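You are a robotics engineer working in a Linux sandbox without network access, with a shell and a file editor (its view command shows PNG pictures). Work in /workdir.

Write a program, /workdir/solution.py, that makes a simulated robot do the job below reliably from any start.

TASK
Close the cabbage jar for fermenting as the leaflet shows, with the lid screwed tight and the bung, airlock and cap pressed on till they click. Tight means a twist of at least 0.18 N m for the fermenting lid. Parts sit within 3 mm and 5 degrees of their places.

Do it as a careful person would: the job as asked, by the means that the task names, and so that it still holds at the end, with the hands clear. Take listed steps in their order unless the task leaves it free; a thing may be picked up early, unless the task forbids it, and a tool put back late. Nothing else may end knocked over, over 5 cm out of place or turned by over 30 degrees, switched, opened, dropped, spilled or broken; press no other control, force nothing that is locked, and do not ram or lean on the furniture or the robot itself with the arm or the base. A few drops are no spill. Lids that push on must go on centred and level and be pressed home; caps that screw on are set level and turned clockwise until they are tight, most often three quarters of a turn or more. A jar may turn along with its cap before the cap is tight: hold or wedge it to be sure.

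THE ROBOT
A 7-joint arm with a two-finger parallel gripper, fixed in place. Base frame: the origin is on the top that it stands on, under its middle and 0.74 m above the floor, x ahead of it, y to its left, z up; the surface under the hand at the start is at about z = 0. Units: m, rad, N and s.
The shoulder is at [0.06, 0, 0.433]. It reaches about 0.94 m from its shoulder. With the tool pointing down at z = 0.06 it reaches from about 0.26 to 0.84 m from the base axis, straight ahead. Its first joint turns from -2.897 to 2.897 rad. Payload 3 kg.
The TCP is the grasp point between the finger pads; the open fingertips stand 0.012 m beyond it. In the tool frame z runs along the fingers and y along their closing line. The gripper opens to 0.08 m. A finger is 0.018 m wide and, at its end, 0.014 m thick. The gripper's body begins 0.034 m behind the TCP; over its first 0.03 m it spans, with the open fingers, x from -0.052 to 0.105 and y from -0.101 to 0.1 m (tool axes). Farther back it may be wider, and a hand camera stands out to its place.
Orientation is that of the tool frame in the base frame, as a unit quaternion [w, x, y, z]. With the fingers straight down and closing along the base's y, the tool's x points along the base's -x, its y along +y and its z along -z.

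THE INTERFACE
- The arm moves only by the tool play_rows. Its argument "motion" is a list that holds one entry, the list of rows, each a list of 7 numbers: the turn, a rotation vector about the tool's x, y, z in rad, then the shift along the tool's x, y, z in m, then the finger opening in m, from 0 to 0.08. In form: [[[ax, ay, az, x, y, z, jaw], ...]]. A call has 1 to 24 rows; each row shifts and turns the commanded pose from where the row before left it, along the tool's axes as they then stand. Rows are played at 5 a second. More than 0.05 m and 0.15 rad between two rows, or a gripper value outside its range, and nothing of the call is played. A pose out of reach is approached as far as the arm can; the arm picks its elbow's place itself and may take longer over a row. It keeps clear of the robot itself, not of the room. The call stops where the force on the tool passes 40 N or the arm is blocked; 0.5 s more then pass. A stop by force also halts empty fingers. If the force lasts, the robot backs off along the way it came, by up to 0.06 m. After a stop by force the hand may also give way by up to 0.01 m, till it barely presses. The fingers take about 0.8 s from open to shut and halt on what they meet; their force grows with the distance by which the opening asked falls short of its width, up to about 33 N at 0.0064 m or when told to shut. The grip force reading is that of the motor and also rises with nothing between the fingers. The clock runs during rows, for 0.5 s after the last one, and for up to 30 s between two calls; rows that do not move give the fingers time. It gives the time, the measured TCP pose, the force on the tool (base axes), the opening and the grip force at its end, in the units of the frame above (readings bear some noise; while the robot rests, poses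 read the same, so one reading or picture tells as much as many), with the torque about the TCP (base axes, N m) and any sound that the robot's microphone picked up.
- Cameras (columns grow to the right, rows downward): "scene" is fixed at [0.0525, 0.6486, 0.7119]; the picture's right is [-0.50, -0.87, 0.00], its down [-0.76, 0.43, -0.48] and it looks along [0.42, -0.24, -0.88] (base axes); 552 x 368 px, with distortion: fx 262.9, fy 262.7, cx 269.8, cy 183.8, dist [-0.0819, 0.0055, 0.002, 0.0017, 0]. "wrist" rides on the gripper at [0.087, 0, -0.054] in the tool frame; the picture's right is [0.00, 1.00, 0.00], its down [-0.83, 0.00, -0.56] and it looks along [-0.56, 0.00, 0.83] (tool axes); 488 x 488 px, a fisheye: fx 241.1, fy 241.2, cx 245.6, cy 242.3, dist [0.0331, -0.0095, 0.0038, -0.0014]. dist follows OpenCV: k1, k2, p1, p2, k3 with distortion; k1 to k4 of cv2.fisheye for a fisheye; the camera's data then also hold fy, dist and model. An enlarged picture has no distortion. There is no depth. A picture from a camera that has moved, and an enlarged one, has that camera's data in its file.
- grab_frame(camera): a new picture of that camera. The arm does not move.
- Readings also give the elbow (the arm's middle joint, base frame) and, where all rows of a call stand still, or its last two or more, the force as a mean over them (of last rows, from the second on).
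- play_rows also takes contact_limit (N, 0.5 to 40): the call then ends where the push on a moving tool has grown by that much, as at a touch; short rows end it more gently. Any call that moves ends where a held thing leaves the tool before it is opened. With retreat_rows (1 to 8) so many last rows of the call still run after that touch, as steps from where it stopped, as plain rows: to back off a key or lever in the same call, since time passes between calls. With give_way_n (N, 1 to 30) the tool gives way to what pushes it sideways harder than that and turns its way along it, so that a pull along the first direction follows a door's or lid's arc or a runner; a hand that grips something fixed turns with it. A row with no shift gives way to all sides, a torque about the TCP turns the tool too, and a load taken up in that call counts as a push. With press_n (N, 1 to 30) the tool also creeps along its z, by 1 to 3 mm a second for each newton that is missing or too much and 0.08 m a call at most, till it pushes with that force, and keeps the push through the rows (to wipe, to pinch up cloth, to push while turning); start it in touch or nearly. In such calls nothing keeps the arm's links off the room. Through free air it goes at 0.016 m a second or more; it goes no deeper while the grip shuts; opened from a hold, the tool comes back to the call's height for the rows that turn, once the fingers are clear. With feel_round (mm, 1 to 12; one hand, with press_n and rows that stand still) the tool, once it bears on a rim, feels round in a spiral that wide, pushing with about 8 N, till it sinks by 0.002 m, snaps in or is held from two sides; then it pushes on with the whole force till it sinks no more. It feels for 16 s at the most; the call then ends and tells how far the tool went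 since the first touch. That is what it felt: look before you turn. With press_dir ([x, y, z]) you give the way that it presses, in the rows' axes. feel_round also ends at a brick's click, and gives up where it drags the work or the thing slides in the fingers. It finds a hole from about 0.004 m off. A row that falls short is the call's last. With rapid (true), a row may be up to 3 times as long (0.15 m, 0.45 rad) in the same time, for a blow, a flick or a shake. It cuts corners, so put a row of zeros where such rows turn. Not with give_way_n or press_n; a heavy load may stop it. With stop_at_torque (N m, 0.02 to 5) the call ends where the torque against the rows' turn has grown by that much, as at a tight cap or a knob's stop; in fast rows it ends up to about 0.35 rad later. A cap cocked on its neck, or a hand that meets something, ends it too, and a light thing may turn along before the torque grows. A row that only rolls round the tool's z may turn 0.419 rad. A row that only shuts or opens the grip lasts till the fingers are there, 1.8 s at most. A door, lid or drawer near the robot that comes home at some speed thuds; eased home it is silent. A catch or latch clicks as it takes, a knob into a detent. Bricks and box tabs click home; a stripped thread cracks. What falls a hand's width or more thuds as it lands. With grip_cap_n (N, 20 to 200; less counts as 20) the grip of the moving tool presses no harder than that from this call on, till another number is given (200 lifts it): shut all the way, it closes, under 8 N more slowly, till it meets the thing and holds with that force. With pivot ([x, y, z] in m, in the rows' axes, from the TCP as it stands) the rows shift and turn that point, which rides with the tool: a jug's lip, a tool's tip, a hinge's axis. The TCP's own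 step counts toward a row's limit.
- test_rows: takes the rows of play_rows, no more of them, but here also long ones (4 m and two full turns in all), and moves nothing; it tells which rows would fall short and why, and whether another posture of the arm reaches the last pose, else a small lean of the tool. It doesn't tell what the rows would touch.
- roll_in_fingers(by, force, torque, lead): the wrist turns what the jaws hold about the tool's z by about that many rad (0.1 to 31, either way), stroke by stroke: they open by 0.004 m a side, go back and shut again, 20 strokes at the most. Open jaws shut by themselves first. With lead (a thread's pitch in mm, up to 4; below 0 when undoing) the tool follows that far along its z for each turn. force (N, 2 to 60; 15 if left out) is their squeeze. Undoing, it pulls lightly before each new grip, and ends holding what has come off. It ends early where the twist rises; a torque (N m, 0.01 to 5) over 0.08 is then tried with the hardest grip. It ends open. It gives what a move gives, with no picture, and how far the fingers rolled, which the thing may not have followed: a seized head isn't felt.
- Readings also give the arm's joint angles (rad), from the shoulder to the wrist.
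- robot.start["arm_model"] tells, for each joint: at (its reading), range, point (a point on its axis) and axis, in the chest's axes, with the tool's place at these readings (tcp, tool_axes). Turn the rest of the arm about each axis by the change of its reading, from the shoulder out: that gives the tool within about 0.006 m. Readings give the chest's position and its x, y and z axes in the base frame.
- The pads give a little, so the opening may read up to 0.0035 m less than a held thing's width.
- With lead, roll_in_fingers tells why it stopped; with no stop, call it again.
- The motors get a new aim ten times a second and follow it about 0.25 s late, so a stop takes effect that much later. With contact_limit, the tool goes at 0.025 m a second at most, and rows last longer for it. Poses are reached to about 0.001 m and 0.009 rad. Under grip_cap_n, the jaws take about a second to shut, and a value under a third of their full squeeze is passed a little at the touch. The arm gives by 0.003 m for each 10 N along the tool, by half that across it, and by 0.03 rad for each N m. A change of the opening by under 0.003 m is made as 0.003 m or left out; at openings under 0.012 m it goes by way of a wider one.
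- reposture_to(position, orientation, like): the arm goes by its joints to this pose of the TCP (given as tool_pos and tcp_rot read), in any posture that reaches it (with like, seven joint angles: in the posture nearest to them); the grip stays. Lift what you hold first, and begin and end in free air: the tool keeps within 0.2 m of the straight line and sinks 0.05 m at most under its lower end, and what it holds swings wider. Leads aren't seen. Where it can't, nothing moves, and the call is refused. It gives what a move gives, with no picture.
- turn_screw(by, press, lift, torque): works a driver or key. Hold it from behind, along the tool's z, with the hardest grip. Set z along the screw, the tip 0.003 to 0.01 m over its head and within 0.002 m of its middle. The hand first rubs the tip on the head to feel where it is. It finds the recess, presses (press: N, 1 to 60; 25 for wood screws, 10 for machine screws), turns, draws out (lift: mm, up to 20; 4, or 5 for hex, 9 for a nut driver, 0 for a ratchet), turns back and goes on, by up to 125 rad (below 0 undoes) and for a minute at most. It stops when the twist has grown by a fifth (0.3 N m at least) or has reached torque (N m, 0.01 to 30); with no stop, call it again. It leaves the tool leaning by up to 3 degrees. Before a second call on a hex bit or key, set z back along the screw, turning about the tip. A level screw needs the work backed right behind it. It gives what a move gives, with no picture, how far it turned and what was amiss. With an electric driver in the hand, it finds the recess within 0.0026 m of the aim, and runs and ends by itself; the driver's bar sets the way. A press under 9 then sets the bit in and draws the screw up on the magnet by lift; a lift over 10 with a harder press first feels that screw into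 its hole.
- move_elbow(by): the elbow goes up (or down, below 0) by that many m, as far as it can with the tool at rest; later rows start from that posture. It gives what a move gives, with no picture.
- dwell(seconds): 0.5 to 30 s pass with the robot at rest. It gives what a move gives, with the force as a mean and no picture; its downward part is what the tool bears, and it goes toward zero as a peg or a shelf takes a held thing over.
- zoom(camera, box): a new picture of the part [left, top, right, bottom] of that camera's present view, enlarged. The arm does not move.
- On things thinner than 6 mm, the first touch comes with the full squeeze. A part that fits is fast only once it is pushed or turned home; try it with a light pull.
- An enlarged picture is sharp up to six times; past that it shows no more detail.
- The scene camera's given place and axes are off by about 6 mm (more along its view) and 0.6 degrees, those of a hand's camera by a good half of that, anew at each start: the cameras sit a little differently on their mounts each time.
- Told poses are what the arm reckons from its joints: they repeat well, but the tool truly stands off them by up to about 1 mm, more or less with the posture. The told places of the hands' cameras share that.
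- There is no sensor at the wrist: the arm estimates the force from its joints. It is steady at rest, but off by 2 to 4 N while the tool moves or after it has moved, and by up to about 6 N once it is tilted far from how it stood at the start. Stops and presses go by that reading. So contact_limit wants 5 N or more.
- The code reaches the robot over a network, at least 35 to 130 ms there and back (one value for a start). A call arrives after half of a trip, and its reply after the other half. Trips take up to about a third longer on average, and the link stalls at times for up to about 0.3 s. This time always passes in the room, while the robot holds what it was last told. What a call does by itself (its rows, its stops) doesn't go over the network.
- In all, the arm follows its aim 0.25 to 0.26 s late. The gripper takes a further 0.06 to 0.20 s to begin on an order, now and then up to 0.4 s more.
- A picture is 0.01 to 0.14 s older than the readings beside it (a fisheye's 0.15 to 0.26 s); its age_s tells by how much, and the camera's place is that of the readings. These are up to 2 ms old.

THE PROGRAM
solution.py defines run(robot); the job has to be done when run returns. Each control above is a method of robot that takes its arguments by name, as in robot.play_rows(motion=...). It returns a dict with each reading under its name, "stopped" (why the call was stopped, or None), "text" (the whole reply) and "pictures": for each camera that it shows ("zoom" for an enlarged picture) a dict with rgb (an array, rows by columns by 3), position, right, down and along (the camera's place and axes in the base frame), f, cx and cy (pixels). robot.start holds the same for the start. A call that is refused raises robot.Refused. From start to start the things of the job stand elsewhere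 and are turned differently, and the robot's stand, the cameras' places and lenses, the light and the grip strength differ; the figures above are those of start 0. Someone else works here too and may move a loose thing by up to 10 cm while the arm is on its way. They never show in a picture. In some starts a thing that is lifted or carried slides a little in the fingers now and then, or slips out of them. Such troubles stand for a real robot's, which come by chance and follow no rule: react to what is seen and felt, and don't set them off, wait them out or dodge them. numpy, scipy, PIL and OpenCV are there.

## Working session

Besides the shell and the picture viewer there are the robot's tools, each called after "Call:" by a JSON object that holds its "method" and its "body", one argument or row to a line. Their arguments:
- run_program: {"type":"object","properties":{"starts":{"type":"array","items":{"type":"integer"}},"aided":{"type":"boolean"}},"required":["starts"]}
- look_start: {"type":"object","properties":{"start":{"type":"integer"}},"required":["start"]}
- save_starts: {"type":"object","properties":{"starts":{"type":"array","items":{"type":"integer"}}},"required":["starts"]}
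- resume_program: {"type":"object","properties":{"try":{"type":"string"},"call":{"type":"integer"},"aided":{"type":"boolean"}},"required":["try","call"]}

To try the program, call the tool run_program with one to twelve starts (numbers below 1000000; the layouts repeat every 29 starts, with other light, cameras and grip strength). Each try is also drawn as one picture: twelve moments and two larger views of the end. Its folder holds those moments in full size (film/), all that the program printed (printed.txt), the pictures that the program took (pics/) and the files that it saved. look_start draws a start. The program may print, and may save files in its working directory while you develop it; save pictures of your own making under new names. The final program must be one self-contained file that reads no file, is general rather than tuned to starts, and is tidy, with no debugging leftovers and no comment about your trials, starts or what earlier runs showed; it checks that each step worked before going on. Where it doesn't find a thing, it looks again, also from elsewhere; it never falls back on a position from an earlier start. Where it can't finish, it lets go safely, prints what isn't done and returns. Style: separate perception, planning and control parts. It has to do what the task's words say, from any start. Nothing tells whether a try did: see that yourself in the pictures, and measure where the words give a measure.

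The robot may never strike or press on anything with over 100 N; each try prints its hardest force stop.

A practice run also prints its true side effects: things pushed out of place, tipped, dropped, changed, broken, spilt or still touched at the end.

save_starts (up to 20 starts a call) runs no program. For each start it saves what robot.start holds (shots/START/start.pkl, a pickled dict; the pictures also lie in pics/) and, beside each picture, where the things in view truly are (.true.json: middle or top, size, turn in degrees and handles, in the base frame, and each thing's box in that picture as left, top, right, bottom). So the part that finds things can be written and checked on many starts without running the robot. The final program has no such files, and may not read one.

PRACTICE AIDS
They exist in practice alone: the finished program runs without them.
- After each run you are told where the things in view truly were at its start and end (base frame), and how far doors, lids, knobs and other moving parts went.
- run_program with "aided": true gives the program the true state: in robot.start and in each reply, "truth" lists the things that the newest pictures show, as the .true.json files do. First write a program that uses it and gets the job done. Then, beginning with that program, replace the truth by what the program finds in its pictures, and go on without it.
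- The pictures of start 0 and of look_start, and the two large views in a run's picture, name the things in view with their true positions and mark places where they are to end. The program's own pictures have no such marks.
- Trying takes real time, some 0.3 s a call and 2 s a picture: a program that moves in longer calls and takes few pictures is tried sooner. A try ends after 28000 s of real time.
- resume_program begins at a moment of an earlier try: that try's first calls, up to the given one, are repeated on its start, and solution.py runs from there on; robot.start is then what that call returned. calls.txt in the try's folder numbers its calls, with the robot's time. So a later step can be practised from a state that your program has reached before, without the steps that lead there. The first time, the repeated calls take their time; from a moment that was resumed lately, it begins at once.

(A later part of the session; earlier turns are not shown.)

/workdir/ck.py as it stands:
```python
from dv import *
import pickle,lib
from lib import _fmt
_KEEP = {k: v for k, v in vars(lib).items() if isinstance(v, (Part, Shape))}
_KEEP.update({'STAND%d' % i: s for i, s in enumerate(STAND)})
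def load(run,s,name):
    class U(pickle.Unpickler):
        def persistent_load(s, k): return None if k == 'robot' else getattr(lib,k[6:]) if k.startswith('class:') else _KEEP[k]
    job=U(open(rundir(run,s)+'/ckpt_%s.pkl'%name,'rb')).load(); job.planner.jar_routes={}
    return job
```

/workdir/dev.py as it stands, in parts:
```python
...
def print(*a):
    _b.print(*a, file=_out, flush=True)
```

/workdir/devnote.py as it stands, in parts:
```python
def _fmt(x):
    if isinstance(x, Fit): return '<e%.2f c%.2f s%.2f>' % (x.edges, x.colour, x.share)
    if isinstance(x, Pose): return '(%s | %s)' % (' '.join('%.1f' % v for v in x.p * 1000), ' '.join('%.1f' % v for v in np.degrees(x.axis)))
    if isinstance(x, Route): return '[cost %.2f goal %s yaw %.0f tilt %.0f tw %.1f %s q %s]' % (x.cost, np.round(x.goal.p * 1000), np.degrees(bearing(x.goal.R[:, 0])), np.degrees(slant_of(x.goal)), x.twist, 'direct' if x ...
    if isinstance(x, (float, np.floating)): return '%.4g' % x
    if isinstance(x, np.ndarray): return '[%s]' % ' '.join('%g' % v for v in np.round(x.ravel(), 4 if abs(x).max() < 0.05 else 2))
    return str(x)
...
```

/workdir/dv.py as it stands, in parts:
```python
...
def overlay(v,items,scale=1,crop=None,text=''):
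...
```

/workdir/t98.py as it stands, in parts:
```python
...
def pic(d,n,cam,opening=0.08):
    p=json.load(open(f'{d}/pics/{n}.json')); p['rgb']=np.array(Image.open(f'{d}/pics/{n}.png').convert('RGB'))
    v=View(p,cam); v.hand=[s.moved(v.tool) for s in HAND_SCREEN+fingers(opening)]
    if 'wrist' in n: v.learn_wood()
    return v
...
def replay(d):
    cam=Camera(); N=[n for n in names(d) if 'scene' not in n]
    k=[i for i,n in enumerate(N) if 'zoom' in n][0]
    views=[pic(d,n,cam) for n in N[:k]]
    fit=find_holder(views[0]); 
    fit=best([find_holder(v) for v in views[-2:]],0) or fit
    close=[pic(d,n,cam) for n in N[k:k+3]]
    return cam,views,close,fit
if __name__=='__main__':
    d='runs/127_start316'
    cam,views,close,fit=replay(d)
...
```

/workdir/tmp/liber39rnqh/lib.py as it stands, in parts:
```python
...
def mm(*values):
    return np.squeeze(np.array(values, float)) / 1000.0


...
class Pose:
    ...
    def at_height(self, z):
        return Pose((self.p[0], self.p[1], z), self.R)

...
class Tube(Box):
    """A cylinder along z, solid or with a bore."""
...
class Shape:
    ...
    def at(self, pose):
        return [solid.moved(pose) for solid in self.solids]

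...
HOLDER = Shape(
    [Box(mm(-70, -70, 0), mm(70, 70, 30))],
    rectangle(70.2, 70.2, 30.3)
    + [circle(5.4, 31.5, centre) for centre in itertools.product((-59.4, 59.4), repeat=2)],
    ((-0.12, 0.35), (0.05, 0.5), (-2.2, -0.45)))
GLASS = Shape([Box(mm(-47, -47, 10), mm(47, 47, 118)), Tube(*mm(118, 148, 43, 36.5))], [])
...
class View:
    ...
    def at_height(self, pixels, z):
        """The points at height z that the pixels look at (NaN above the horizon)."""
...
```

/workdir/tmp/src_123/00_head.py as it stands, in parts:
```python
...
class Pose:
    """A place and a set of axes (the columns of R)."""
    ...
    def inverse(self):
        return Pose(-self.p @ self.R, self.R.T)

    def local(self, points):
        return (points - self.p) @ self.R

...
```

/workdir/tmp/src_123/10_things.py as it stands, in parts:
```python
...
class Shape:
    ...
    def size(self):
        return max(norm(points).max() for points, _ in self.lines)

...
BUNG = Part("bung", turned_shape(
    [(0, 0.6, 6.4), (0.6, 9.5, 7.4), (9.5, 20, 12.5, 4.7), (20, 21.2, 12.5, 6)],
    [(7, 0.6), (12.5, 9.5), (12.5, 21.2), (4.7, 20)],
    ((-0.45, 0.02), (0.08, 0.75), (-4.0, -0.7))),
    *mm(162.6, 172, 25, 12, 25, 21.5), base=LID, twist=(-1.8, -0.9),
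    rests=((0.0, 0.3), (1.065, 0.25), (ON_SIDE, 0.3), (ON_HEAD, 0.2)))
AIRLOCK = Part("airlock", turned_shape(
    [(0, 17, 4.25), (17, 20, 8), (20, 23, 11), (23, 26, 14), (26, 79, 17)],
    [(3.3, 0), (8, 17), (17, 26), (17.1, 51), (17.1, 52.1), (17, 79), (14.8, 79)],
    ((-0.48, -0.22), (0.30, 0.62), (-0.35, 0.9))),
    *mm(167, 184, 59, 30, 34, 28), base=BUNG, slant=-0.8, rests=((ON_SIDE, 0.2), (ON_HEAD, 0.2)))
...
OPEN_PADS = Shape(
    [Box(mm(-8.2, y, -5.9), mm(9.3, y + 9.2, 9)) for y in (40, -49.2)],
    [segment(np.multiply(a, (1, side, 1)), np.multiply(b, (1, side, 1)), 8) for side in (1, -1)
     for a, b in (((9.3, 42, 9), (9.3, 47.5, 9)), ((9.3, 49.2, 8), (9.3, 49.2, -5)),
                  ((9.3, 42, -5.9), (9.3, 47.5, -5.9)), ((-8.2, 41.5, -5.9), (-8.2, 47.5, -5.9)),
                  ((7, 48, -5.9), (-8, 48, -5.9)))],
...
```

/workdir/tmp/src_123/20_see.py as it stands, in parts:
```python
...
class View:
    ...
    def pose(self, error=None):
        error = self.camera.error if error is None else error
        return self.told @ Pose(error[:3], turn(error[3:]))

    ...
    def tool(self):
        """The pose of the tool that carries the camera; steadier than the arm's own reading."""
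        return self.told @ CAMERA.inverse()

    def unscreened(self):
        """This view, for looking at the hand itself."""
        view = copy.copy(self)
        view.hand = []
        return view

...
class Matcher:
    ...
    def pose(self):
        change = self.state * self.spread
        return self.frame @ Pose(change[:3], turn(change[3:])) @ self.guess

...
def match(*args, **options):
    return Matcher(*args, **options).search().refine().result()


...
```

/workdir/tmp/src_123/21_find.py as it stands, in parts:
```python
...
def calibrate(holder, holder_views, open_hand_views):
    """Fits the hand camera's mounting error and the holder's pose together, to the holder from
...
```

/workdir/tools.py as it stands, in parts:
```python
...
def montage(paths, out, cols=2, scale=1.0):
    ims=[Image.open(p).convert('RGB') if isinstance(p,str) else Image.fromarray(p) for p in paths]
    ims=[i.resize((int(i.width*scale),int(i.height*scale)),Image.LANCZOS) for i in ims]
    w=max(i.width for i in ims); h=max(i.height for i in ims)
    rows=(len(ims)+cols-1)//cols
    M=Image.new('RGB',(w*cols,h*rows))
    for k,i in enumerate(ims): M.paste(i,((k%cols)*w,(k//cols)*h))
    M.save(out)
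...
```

View /workdir/tmp/m316.png

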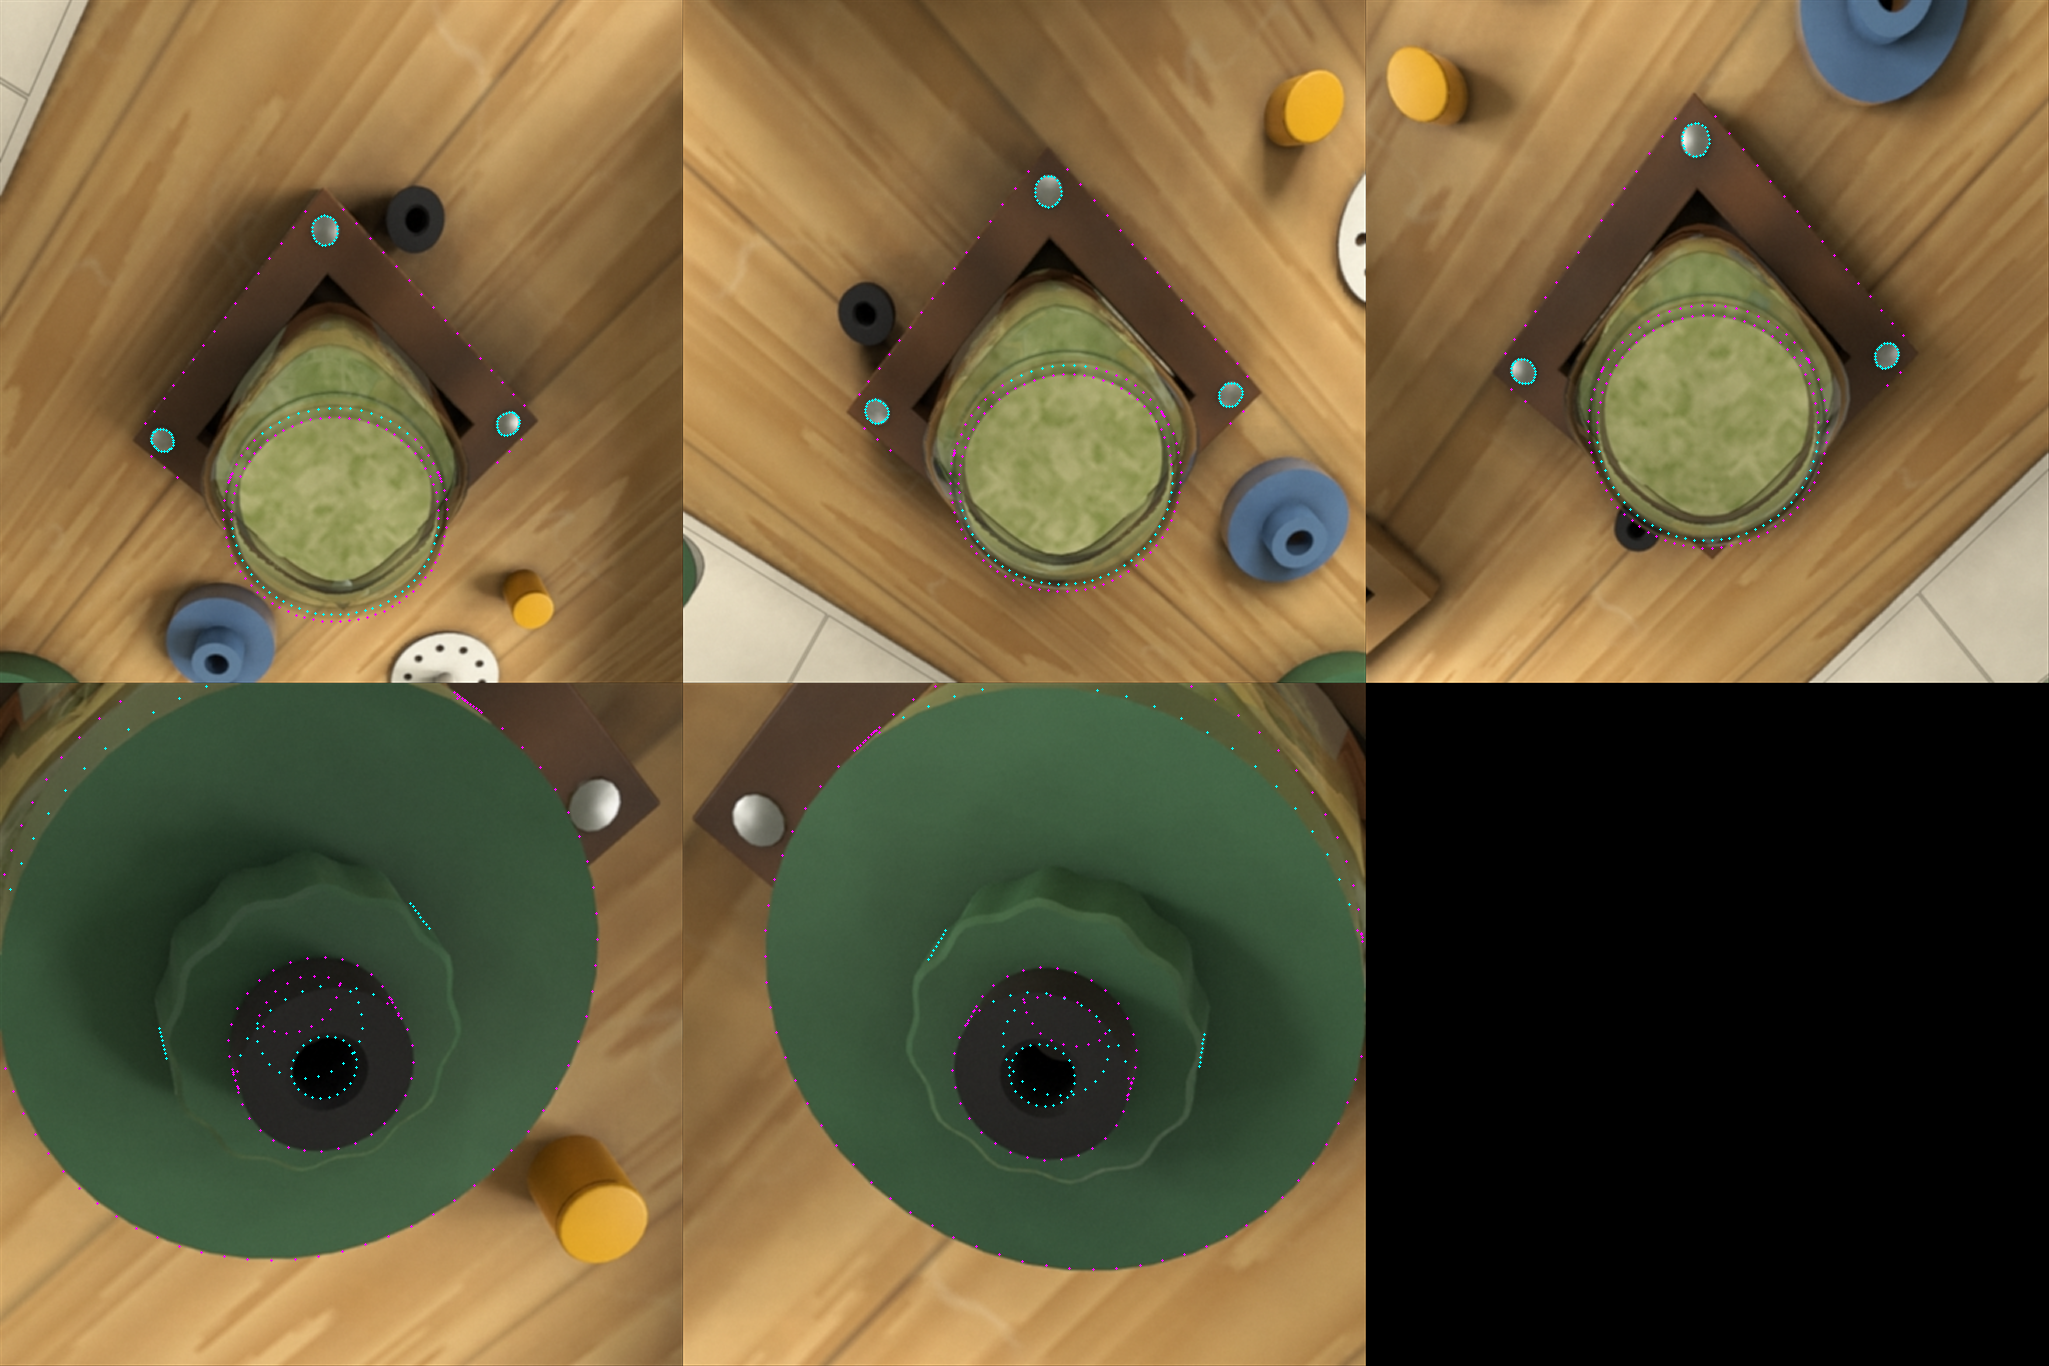

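```bash
cd /workdir && cat > t99.py <<'E'
from t98 import *
d='runs/127_start316'
cam,views,close,fit=replay(d)
near=[match([v.unscreened()],OPEN_PADS,v.tool,(0.003,0.003,0.005,0.01,0.01,0.01),axes=v.told.R) for v in views]
for f,v in zip(near,views): print(_fmt(f),(v.told.local(f.pose.p)-v.told.local(v.tool.p))*1000)
h=calibrate(fit.pose,close,views); print(_fmt(h),cam.error.round(4))
ims=[overlay(views[i].unscreened(),[(OPEN_PADS,views[i].tool)],crop=(views[i].tool@(Y*s*0.045),0.02,600)) for i,s in ((1,1),(1,-1))]
for n in ('442','452','462','534'):
    v=pic(d,n+'_zoom',cam,0.033); t=v.tool
    seat=Pose((0.3643,0.0039,AIRLOCK.mouth+0.016))
    hold=seat.inverse()@t
    print(n,_fmt(t),_fmt(hold), 'foot in tool',hold.inverse().p*1000)
    f=match([v],AIRLOCK.shape,seat,(0.004,0.004,0.004,0.05,0.05,0)); print(_fmt(f),_fmt(f.pose))
    ims.append(overlay(v,[(AIRLOCK.shape,f.pose),(BUNG.shape,Pose((0.3643,0.0039,0.1626)))],scale=600/v.size[0]))
montage(ims,'tmp/m316.png',cols=3)
E
python t99.py 2>&1 | cut -c1-220 | head -30
```

```text
Traceback (most recent call last):
  File "/workdir/t99.py", line 5, in <module>
    for f,v in zip(near,views): print(_fmt(f),(v.told.local(f.pose.p)-v.told.local(v.tool.p))*1000)
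                                      ^^^^
NameError: name '_fmt' is not defined
```

View /workdir/tmp/m316.png

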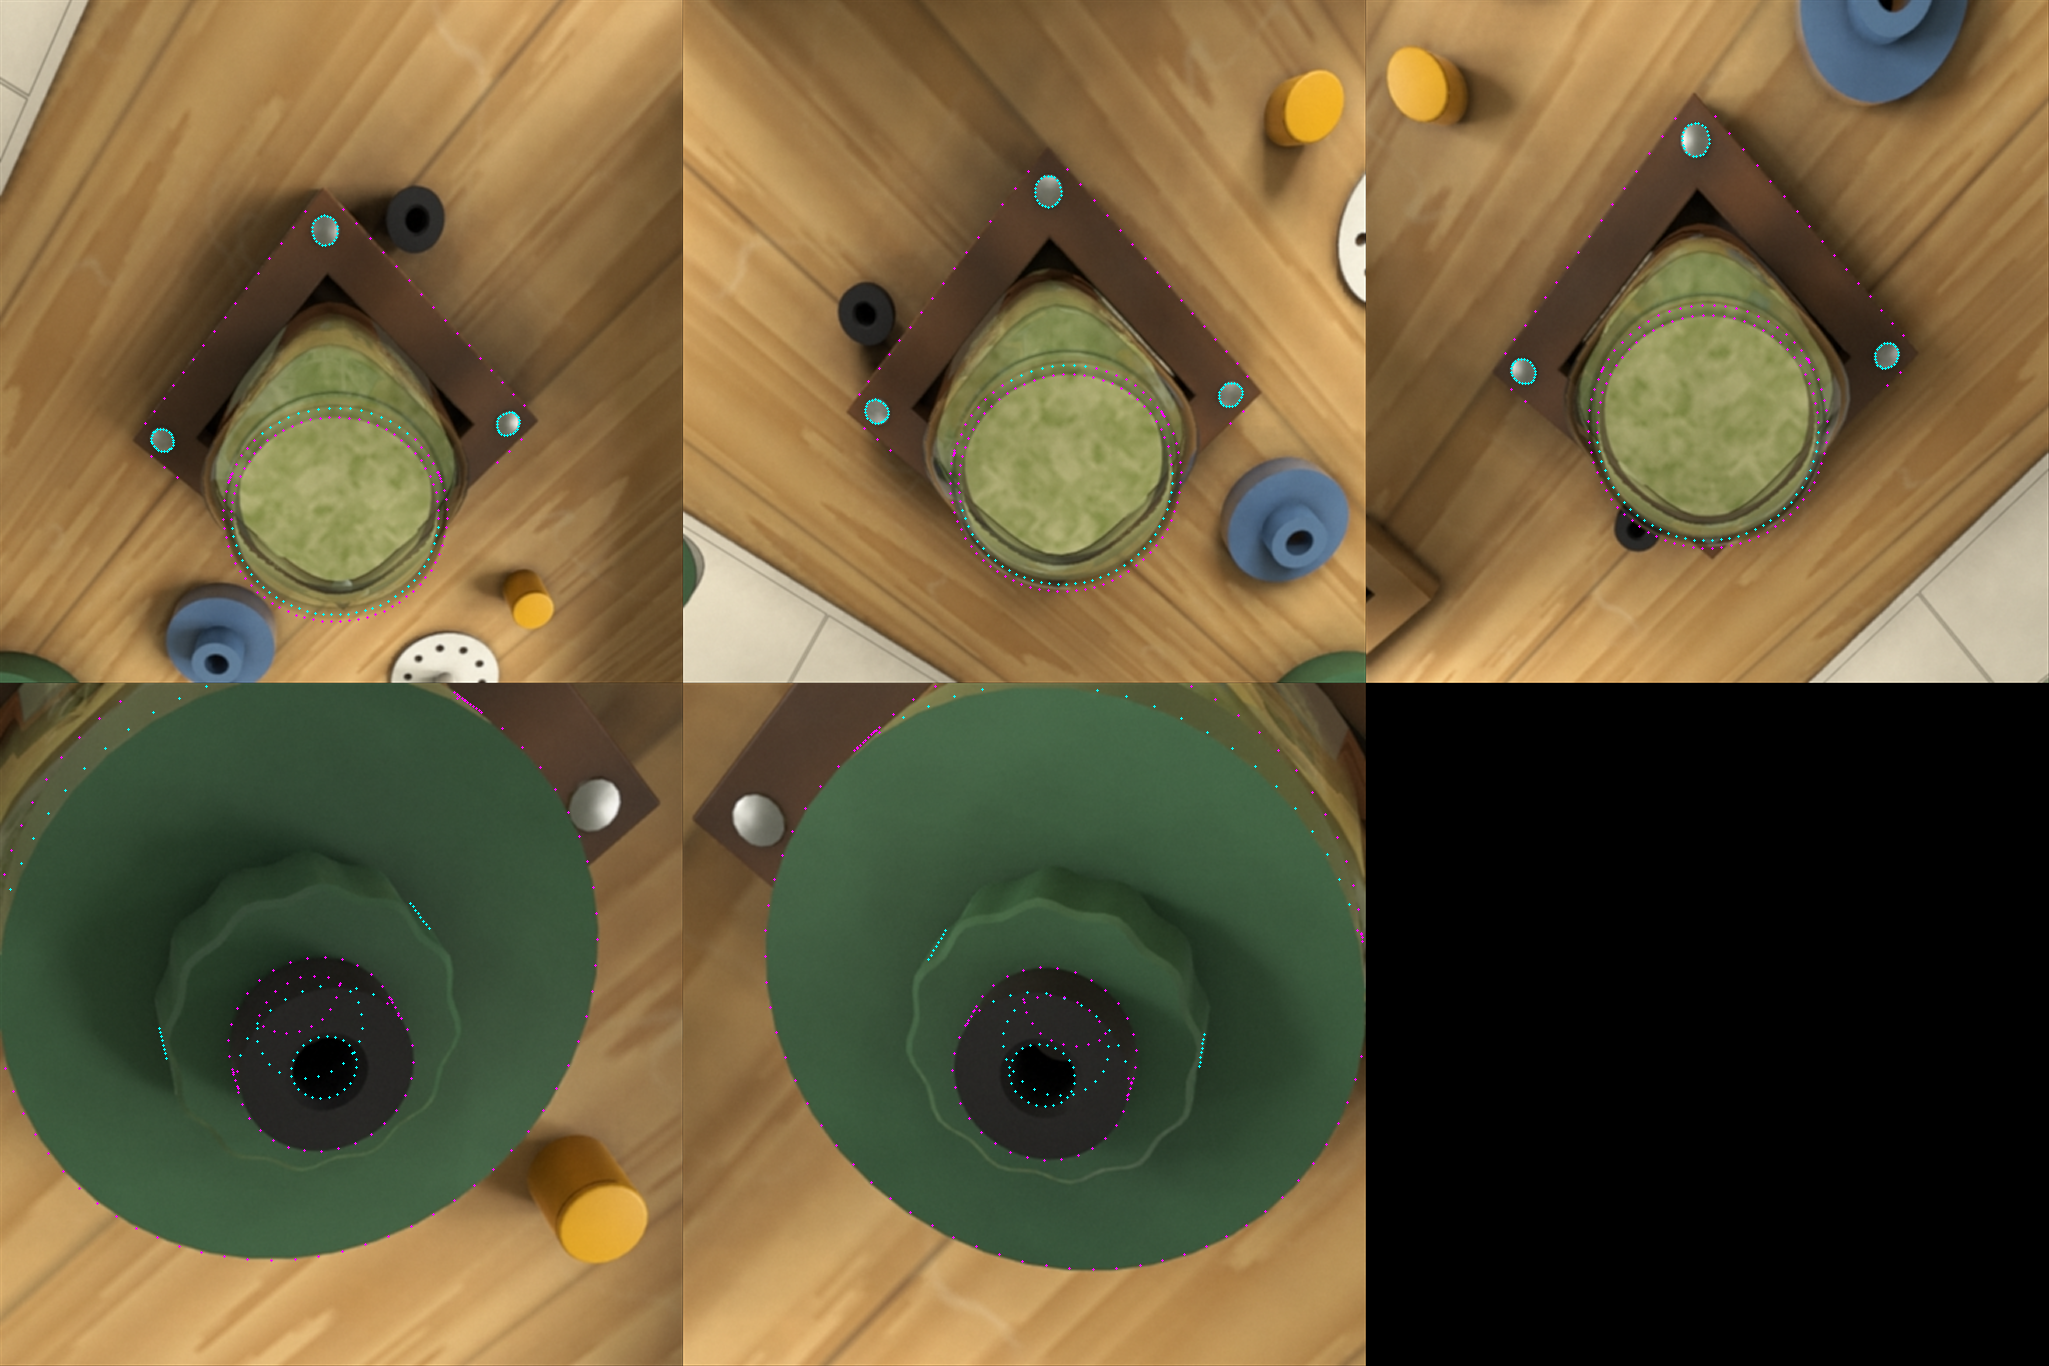

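```bash
cd /workdir && sed -i 's/^from t98 import \*/from t98 import *\nfrom lib import _fmt/' t99.py && python t99.py 2>&1 | cut -c1-220 | head -30
```

```text
<e0.89 c0.96 s1.00> [ 0.76863346 -2.90185382  8.44571316]
<e0.84 c0.97 s1.00> [ 0.91437192 -2.96513473  8.55149113]
<e0.98 c0.85 s1.00> [ 0.74713153 -2.91375196  8.49285628]
<e0.85 c0.90 s1.00> [ 0.67719379 -2.92573121  8.49860446]
<e0.91 c0.73 s1.00> [ 0.75870665 -2.99117508  8.4188015 ]
<e0.98 c0.94 s1.00> [ 0.73183222 -2.91165647  8.44344087]
  .  calibrated 3 6 [np.float64(0.2768947463668495), np.float64(0.1642507346611036)]
(364.0 3.9 -2.8 | 0.0 0.0 57.3) [-0.002   0.0037 -0.0088  0.0076  0.0116  0.0027]
442 (364.6 5.2 259.1 | -39.9 -0.2 -41.1) (0.3 1.3 59.1 | -39.9 -0.2 -41.1) foot in tool [40.95520114  1.34004829 42.62334747]
<e0.71 c0.69 s0.75> (361.7 5.0 198.1 | -1.4 -0.6 57.3)
452 (369.0 3.2 260.2 | -40.3 0.2 -40.7) (4.7 -0.7 60.2 | -40.3 0.2 -40.7) foot in tool [38.96400694 -0.53485701 46.1146294 ]
<e0.68 c0.56 s0.77> (362.0 3.0 198.6 | -0.5 -0.2 57.3)
462 (368.9 5.3 261.1 | -40.6 -0.0 -40.4) (4.6 1.4 61.1 | -40.6 -0.0 -40.4) foot in tool [40.09279032  1.64295253 46.37402533]
<e0.71 c0.61 s0.75> (364.3 5.3 200.5 | 0.9 -0.9 57.3)
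534 (371.4 5.0 260.3 | -40.6 0.2 -40.4) (7.1 1.1 60.3 | -40.6 0.2 -40.4) foot in tool [37.72769216  1.22559487 47.59184915]
<e0.73 c0.57 s0.73> (366.3 5.0 199.4 | -0.5 -0.6 57.3)
```

View /workdir/tmp/m316.png

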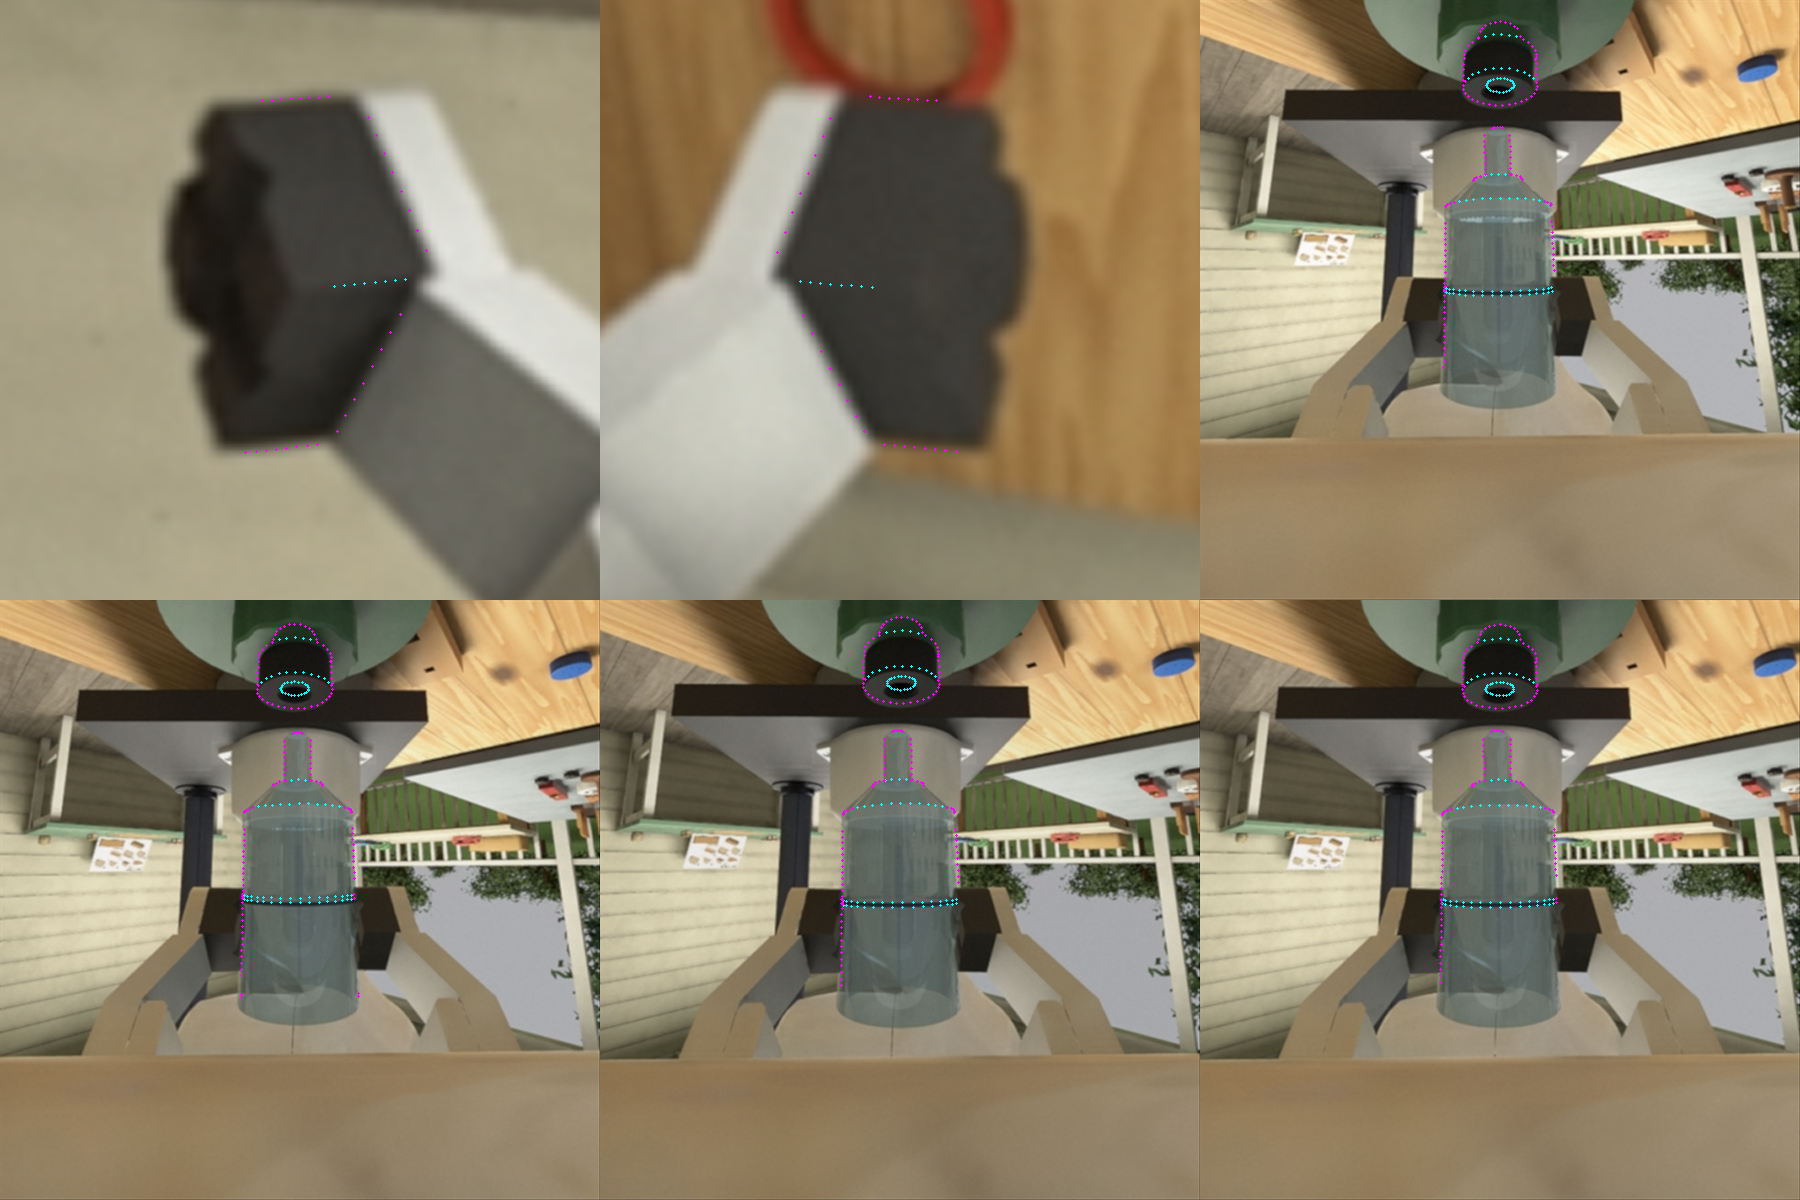

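```bash
cd /workdir && ls -d runs/1[0-2]*_start* | wc -l; for d in runs/1[0-2]*_start*; do [ -f $d/dev.txt ] && grep -H -m1 " holder " $d/dev.txt | sed 's/runs.//; s/.dev.txt: *. [0-9]* holder//; s/| 0.0 0.0 57.3//' ; done | awk '{k=$1; sub(/.*_/,"",k); if(!(k in s)){s[k]=1; print}}' | cut -c1-120 | head -90
```

```text
57
100_start1003 (510.0 94.7 0.5 ) [-0.0017 0.0006 -0.0014 0.0018 0.0007 0.0025]
100_start1016 (434.1 215.7 0.3 ) [0.0008 0.0005 0.0046 0.0031 0.0053 0.0001]
100_start1021 (400.3 38.8 0.5 ) [0.0026 0.0013 -0.005 0.0018 0.0058 -0.0033]
100_start1034 (328.6 -32.0 0.1 ) [0.0034 -0.0016 0.0117 0.0034 -0.0026 0.0001]
100_start1047 (505.4 145.4 0.0 ) [-0.0011 0.0008 0.0006 0.0057 -0.0078 0.003]
102_start193 (328.9 -31.5 0.1 ) [0.004 -0.0005 -0.0029 0.0059 -0.0035 0.0052]
102_start193193 (435.4 74.2 0.4 ) [0.002 0.0009 -0.0053 0.0009 -0.007 -0.0027]
102_start194 (293.5 -66.4 0.1 ) [0.0039 0.0003 0.0003 0.0028 0.004 0.0002]
102_start196 (254.5 -139.6 0.6 ) [-0.0008 0.0007 -0.0009 0.0042 0.0085 0.0006]
102_start200 (364.4 3.3 -0.1 ) [-0.0002 0.0006 -0.0023 0.0044 -0.0024 -0.0028]
123_start201 (364.1 74.0 0.2 ) [0.0035 -0.0006 -0.0034 0.0004 -0.0016 -0.0004]
123_start202 (434.5 215.6 0.2 ) [0.0017 0.0023 -0.0007 -0 0.0009 -0.003]
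126_start305 (360.4 -255.6 0.2 ) [0.001 -0.0003 -0.0018 0.0033 -0.0068 0.0033]
126_start310 (292.8 -68.2 0.2 ) [-0.0011 -0.0027 -0.0022 0.0026 -0.0039 0.0001]
126_start311 (433.2 215.4 -0.2 ) [-0.0034 0.0018 -0.0009 0.0001 0.0022 0.0081]
126_start312 (256.1 -139.1 0.6 ) [0.0032 -0.0012 -0.0019 0.0037 0.0052 -0.0013]
126_start313 (259.7 -205.3 -0.2 ) [-0.0025 0.0022 -0.0077 0.0014 -0.0064 0.0071]
```

```bash
cd /workdir && for d in runs/12[5-7]_start*; do python - <<E
import json
p=json.load(open('$d/pics/000_wrist.json')); q=json.load(open('$d/pics/000_scene.json')); print('$d',p['f'],p['fy'],p['cx'],p['cy'],p['dist'],q['f'],q['cx'])
E
done
```

```text
runs/125_start305 241.1 241.2 245.6 242.3 [0.0331, -0.0095, 0.0038, -0.0014] 275.7 269.8
runs/125_start306 241.1 241.2 245.6 242.3 [0.0331, -0.0095, 0.0038, -0.0014] 317.6 269.8
runs/125_start307 241.1 241.2 245.6 242.3 [0.0331, -0.0095, 0.0038, -0.0014] 272.7 269.8
runs/125_start308 241.1 241.2 245.6 242.3 [0.0331, -0.0095, 0.0038, -0.0014] 322.2 269.8
runs/125_start309 241.1 241.2 245.6 242.3 [0.0331, -0.0095, 0.0038, -0.0014] 262.3 269.8
runs/126_start305 241.1 241.2 245.6 242.3 [0.0331, -0.0095, 0.0038, -0.0014] 275.7 269.8
runs/126_start310 241.1 241.2 245.6 242.3 [0.0331, -0.0095, 0.0038, -0.0014] 273.7 269.8
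runs/126_start311 241.1 241.2 245.6 242.3 [0.0331, -0.0095, 0.0038, -0.0014] 317.0 269.8
runs/126_start312 241.1 241.2 245.6 242.3 [0.0331, -0.0095, 0.0038, -0.0014] 241.8 269.8
runs/126_start313 241.1 241.2 245.6 242.3 [0.0331, -0.0095, 0.0038, -0.0014] 272.5 269.8
runs/127_start314 241.1 241.2 245.6 242.3 [0.0331, -0.0095, 0.0038, -0.0014] 288.0 269.8
runs/127_start315 241.1 241.2 245.6 242.3 [0.0331, -0.0095, 0.0038, -0.0014] 268.2 269.8
runs/127_start316 241.1 241.2 245.6 242.3 [0.0331, -0.0095, 0.0038, -0.0014] 297.4 269.8
runs/127_start317 241.1 241.2 245.6 242.3 [0.0331, -0.0095, 0.0038, -0.0014] 312.4 269.8
runs/127_start318 241.1 241.2 245.6 242.3 [0.0331, -0.0095, 0.0038, -0.0014] 267.9 269.8
```

```bash
cd /workdir && cat > t100.py <<'E'
from t98 import *
from lib import _fmt
for d in sys.argv[1:]:
    cam,views,close,fit=replay(d)
    h=fit.pose; print(d,_fmt(h))
    for i in range(3):
        h=calibrate(h.at_height(0),close,views); print(_fmt(h),(cam.error*1000).round(1))
    for v in close:
        f=match([v],HOLDER,h,(0.006, 0.006, 0.004, 0.015, 0.015, 0.03),screens=GLASS.at(h)); print(_fmt(f),_fmt(f.pose))
    for v in views[1:3]:
        f=match([v.unscreened()],OPEN_PADS,v.tool,(0.003,0.003,0.005,0.01,0.01,0.01),axes=v.told.R); print(_fmt(f),(v.told.local(f.pose.p)-v.told.local(v.tool.p))*1000)
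E
python t100.py runs/127_start316 runs/127_start317 2>&1 | cut -c1-220 | head -40
```

```text
runs/127_start316 (362.6 -11.3 0.0 | 0.0 0.0 57.3)
  .  calibrated 3 6 [np.float64(0.2768947463668495), np.float64(0.1642507346611036)]
(364.0 3.9 -2.8 | 0.0 0.0 57.3) [-2.   3.7 -8.8  7.6 11.6  2.7]
  .  calibrated 3 6 [np.float64(0.23570518647810978), np.float64(0.1720079272139513)]
(364.0 3.9 -3.3 | 0.0 0.0 57.3) [-2.   3.7 -8.8  7.7 11.6  2.5]
  .  calibrated 3 6 [np.float64(0.23531600155089596), np.float64(0.1739801816687848)]
(364.0 3.9 -3.3 | 0.0 0.0 57.3) [-2.   3.7 -8.8  7.7 11.6  2.5]
<e0.89 c0.43 s0.69> (364.1 3.7 -3.5 | 0.0 0.3 57.3)
<e0.93 c0.54 s0.68> (364.0 4.0 -3.3 | 0.0 0.2 57.3)
<e0.95 c0.83 s0.68> (364.0 3.7 -3.2 | -0.3 0.1 57.3)
<e0.84 c0.96 s1.00> [ 0.20025129 -0.09422523  0.05107108]
<e0.98 c0.84 s1.00> [-0.00776658  0.02078706  0.00686262]
runs/127_start317 (365.6 73.2 0.0 | 0.0 0.0 57.3)
  .  calibrated 3 6 [np.float64(0.2461747022418622), np.float64(0.14822480383875936)]
(363.9 73.9 0.6 | 0.0 0.0 57.3) [-0.2 -0.5 -0.   5.5 -1.1  3.1]
  .  calibrated 3 6 [np.float64(0.24824119220741686), np.float64(0.1545536507074468)]
(363.9 73.9 0.6 | 0.0 0.0 57.3) [-0.2 -0.5 -0.   5.5 -1.1  3. ]
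  .  calibrated 3 6 [np.float64(0.24951318376168619), np.float64(0.15261988283831068)]
(363.9 73.9 0.6 | 0.0 0.0 57.3) [-0.2 -0.5 -0.   5.5 -1.1  3. ]
<e0.94 c0.57 s0.68> (363.9 73.8 0.5 | 0.1 0.3 57.3)
<e0.88 c0.44 s0.68> (363.9 73.8 0.3 | 0.3 0.2 57.3)
<e0.91 c0.41 s0.68> (363.9 74.2 0.8 | -0.0 -0.5 57.3)
<e0.87 c0.98 s1.00> [ 0.01753593 -0.00099556  0.04955189]
<e0.96 c0.81 s1.00> [-0.02779367  0.02376298  0.05325289]
```

```bash
cd /workdir && cat > t101.py <<'E'
from t98 import *
from lib import _fmt
ims=[]
for d in ['runs/127_start316','runs/127_start317','runs/126_start313']:
    cam,views,close,fit=replay(d)
    h=calibrate(fit.pose,close,views); print(_fmt(h),(cam.error*1000).round(1))
    v=views[1].unscreened()
    ims+=[overlay(v,[(OPEN_PADS,v.tool)],crop=(v.tool@(Y*s*0.05-Z*0.008),0.035,560)) for s in (1,-1)]
    ims.append(cv2.resize(v.rgb,(560,560)))
    if '316' in d:
        for n in ('442','452','462','534'):
            v=pic(d,n+'_zoom',cam,0.033)
            f=match([v],BUNG.shape,Pose((0.3643,0.0039,0.1626)),(0.006,0.004,0.004,0.01,0.01,0),screens=[Tube(*mm(130,172,21.8),pose=Pose((0.3643,0.0039,0)))]); print(n,_fmt(f),_fmt(f.pose))
montage(ims,'tmp/m316.png',cols=3)
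E
python t101.py 2>&1 | cut -c1-220 | head -40; grep -h "gripped airlock" runs/12[36]_start*/dev.txt | cut -c1-100 | head
```

```text
  .  calibrated 3 6 [np.float64(0.2768947463668495), np.float64(0.1642507346611036)]
(364.0 3.9 -2.8 | 0.0 0.0 57.3) [-2.   3.7 -8.8  7.6 11.6  2.7]
442 <e0.40 c0.44 s0.64> (360.1 4.4 158.4 | -0.2 0.1 57.3)
452 <e0.81 c0.07 s0.68> (360.8 4.0 162.1 | 0.7 0.0 57.3)
462 <e0.84 c0.34 s0.79> (360.8 3.9 162.6 | 0.6 0.1 57.3)
534 <e0.78 c0.05 s0.68> (360.7 4.0 162.2 | 0.6 0.1 57.3)
  .  calibrated 3 6 [np.float64(0.2461747022418622), np.float64(0.14822480383875936)]
(363.9 73.9 0.6 | 0.0 0.0 57.3) [-0.2 -0.5 -0.   5.5 -1.1  3.1]
  .  calibrated 3 6 [np.float64(0.15484379659266215), np.float64(0.12357983461411812)]
(259.7 -205.3 -0.2 | 0.0 0.0 57.3) [-2.5  2.2 -7.7  1.4 -6.4  7.1]
  . 343 gripped airlock 0.0337 24.3 [-0.0002 -0.0007 0.0002]
  . 372 gripped airlock 0.0329 19.9 [0.0001 -0.0003 -0.0001]
  . 363 gripped airlock 0.0325 21.1 [-0.0004 -0.0002 -0]
  . 396 gripped airlock 0.033 24.2 [0.0002 -0.0002 0.0006]
  . 424 gripped airlock 0.034 26.7 [-0.0003 0.0001 -0.0002]
  . 361 gripped airlock 0.0334 23.4 [0.0006 0.0001 0.0008]
  . 389 gripped airlock 0.034 32.2 [-0.0002 0.0006 0.0005]
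  . 308 gripped airlock 0.0336 25.9 [-0.0005 -0.0001 -0.0003]
  . 336 gripped airlock 0.0327 17.2 [-0.0001 0 -0.0001]
  . 279 gripped airlock 0.0338 30.1 [-0.0034 -0.0019 -0.0003]
```

View /workdir/tmp/m316.png

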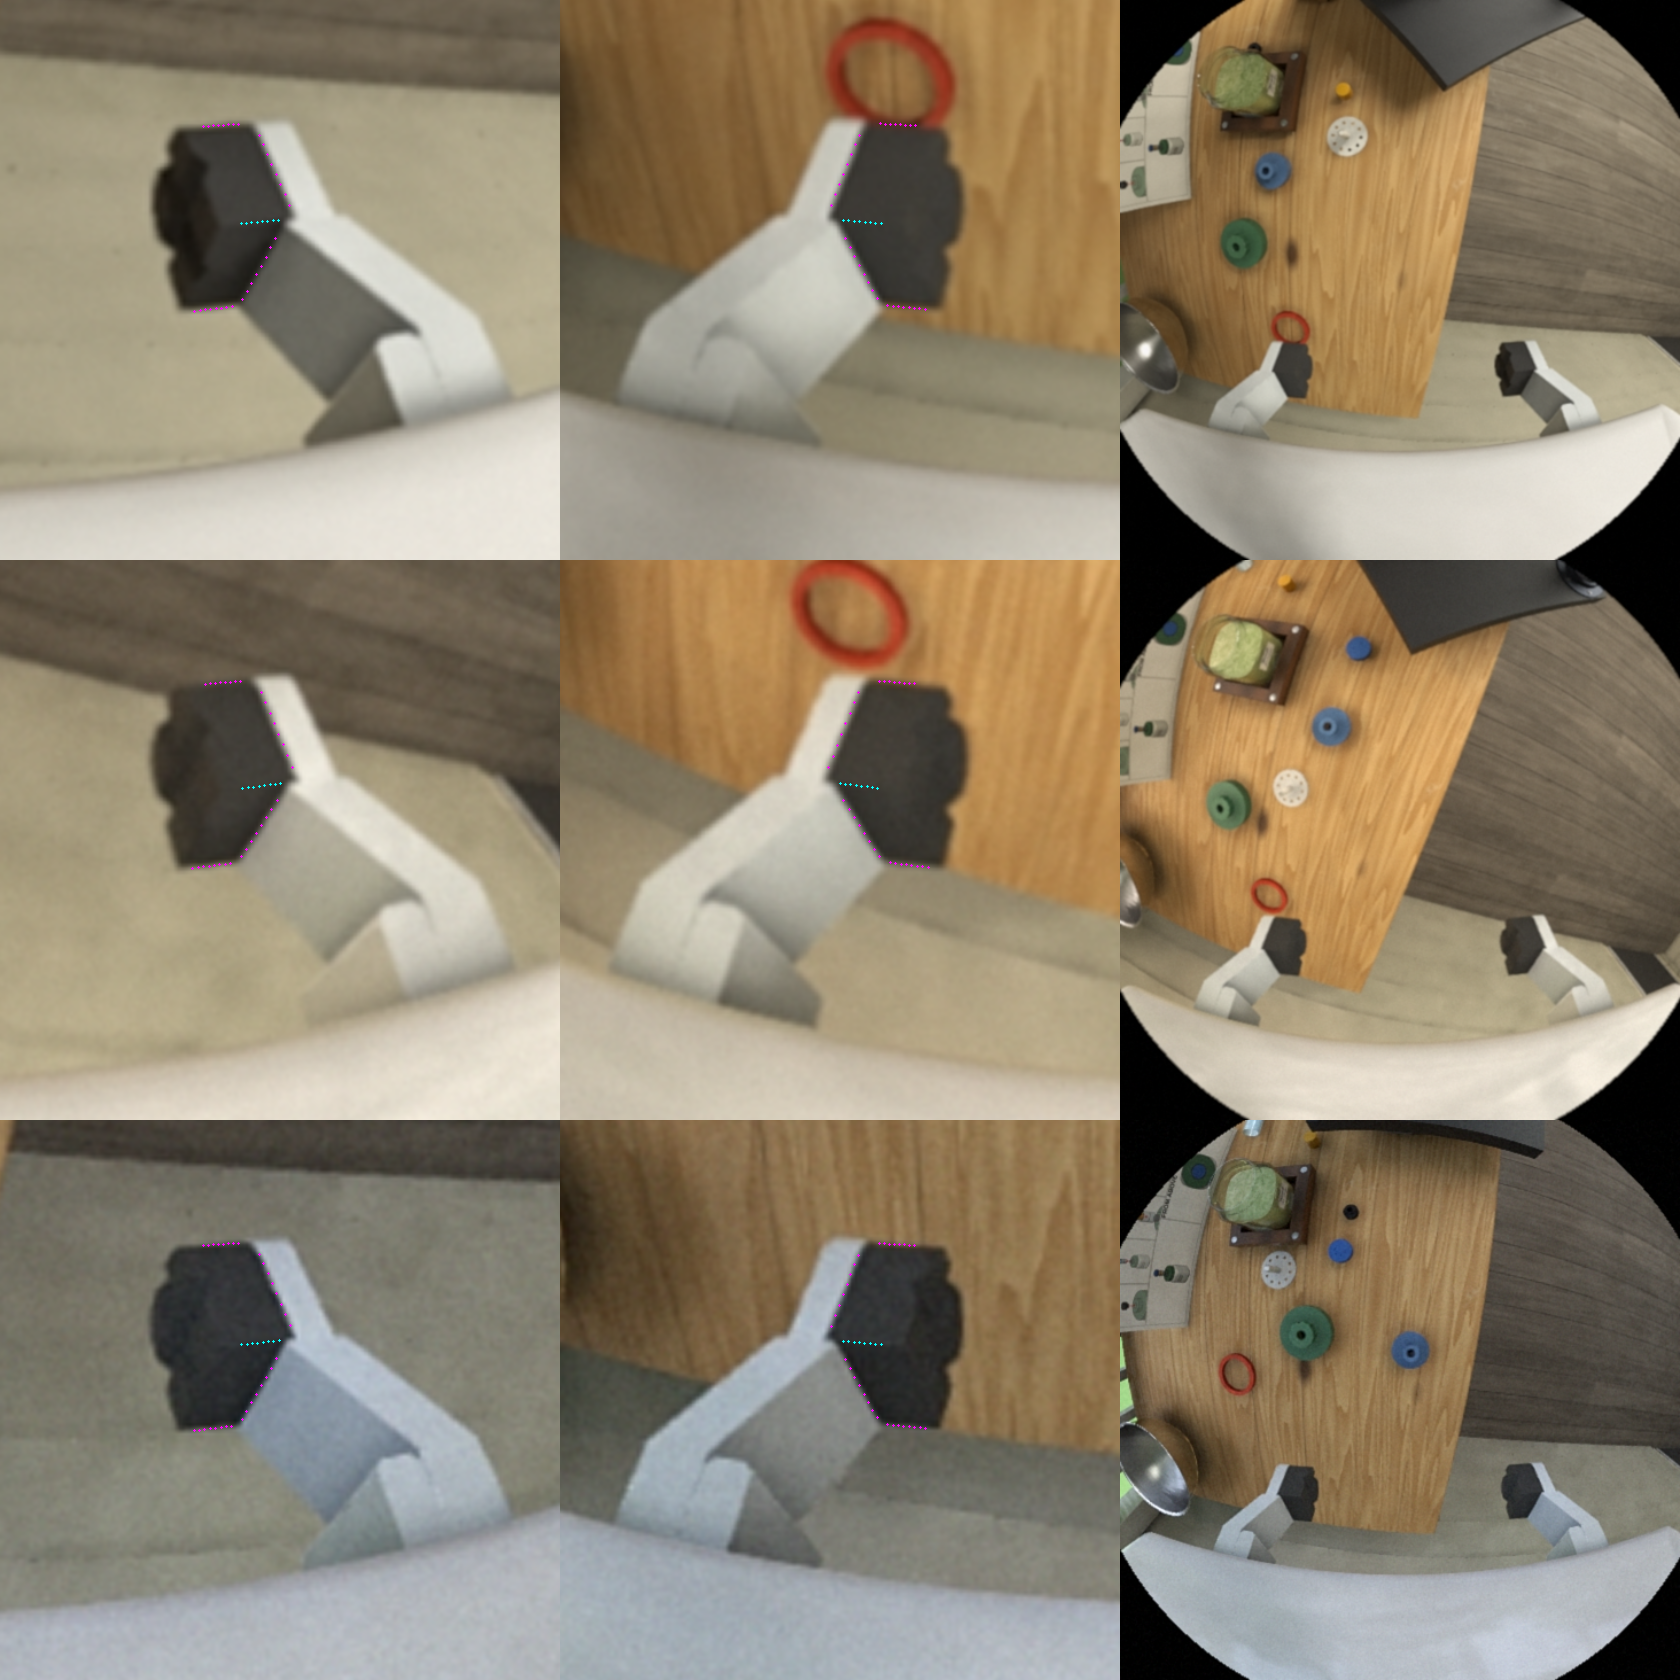

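Call:
{"method": "save_starts", "body": {
  "starts": [316,317,313,318]
}}

```text
shots/316: start.pkl, pics/000_scene.true.json, pics/000_wrist.true.json
shots/317: start.pkl, pics/000_scene.true.json, pics/000_wrist.true.json
shots/313: start.pkl, pics/000_scene.true.json, pics/000_wrist.true.json
shots/318: start.pkl, pics/000_scene.true.json, pics/000_wrist.true.json
```

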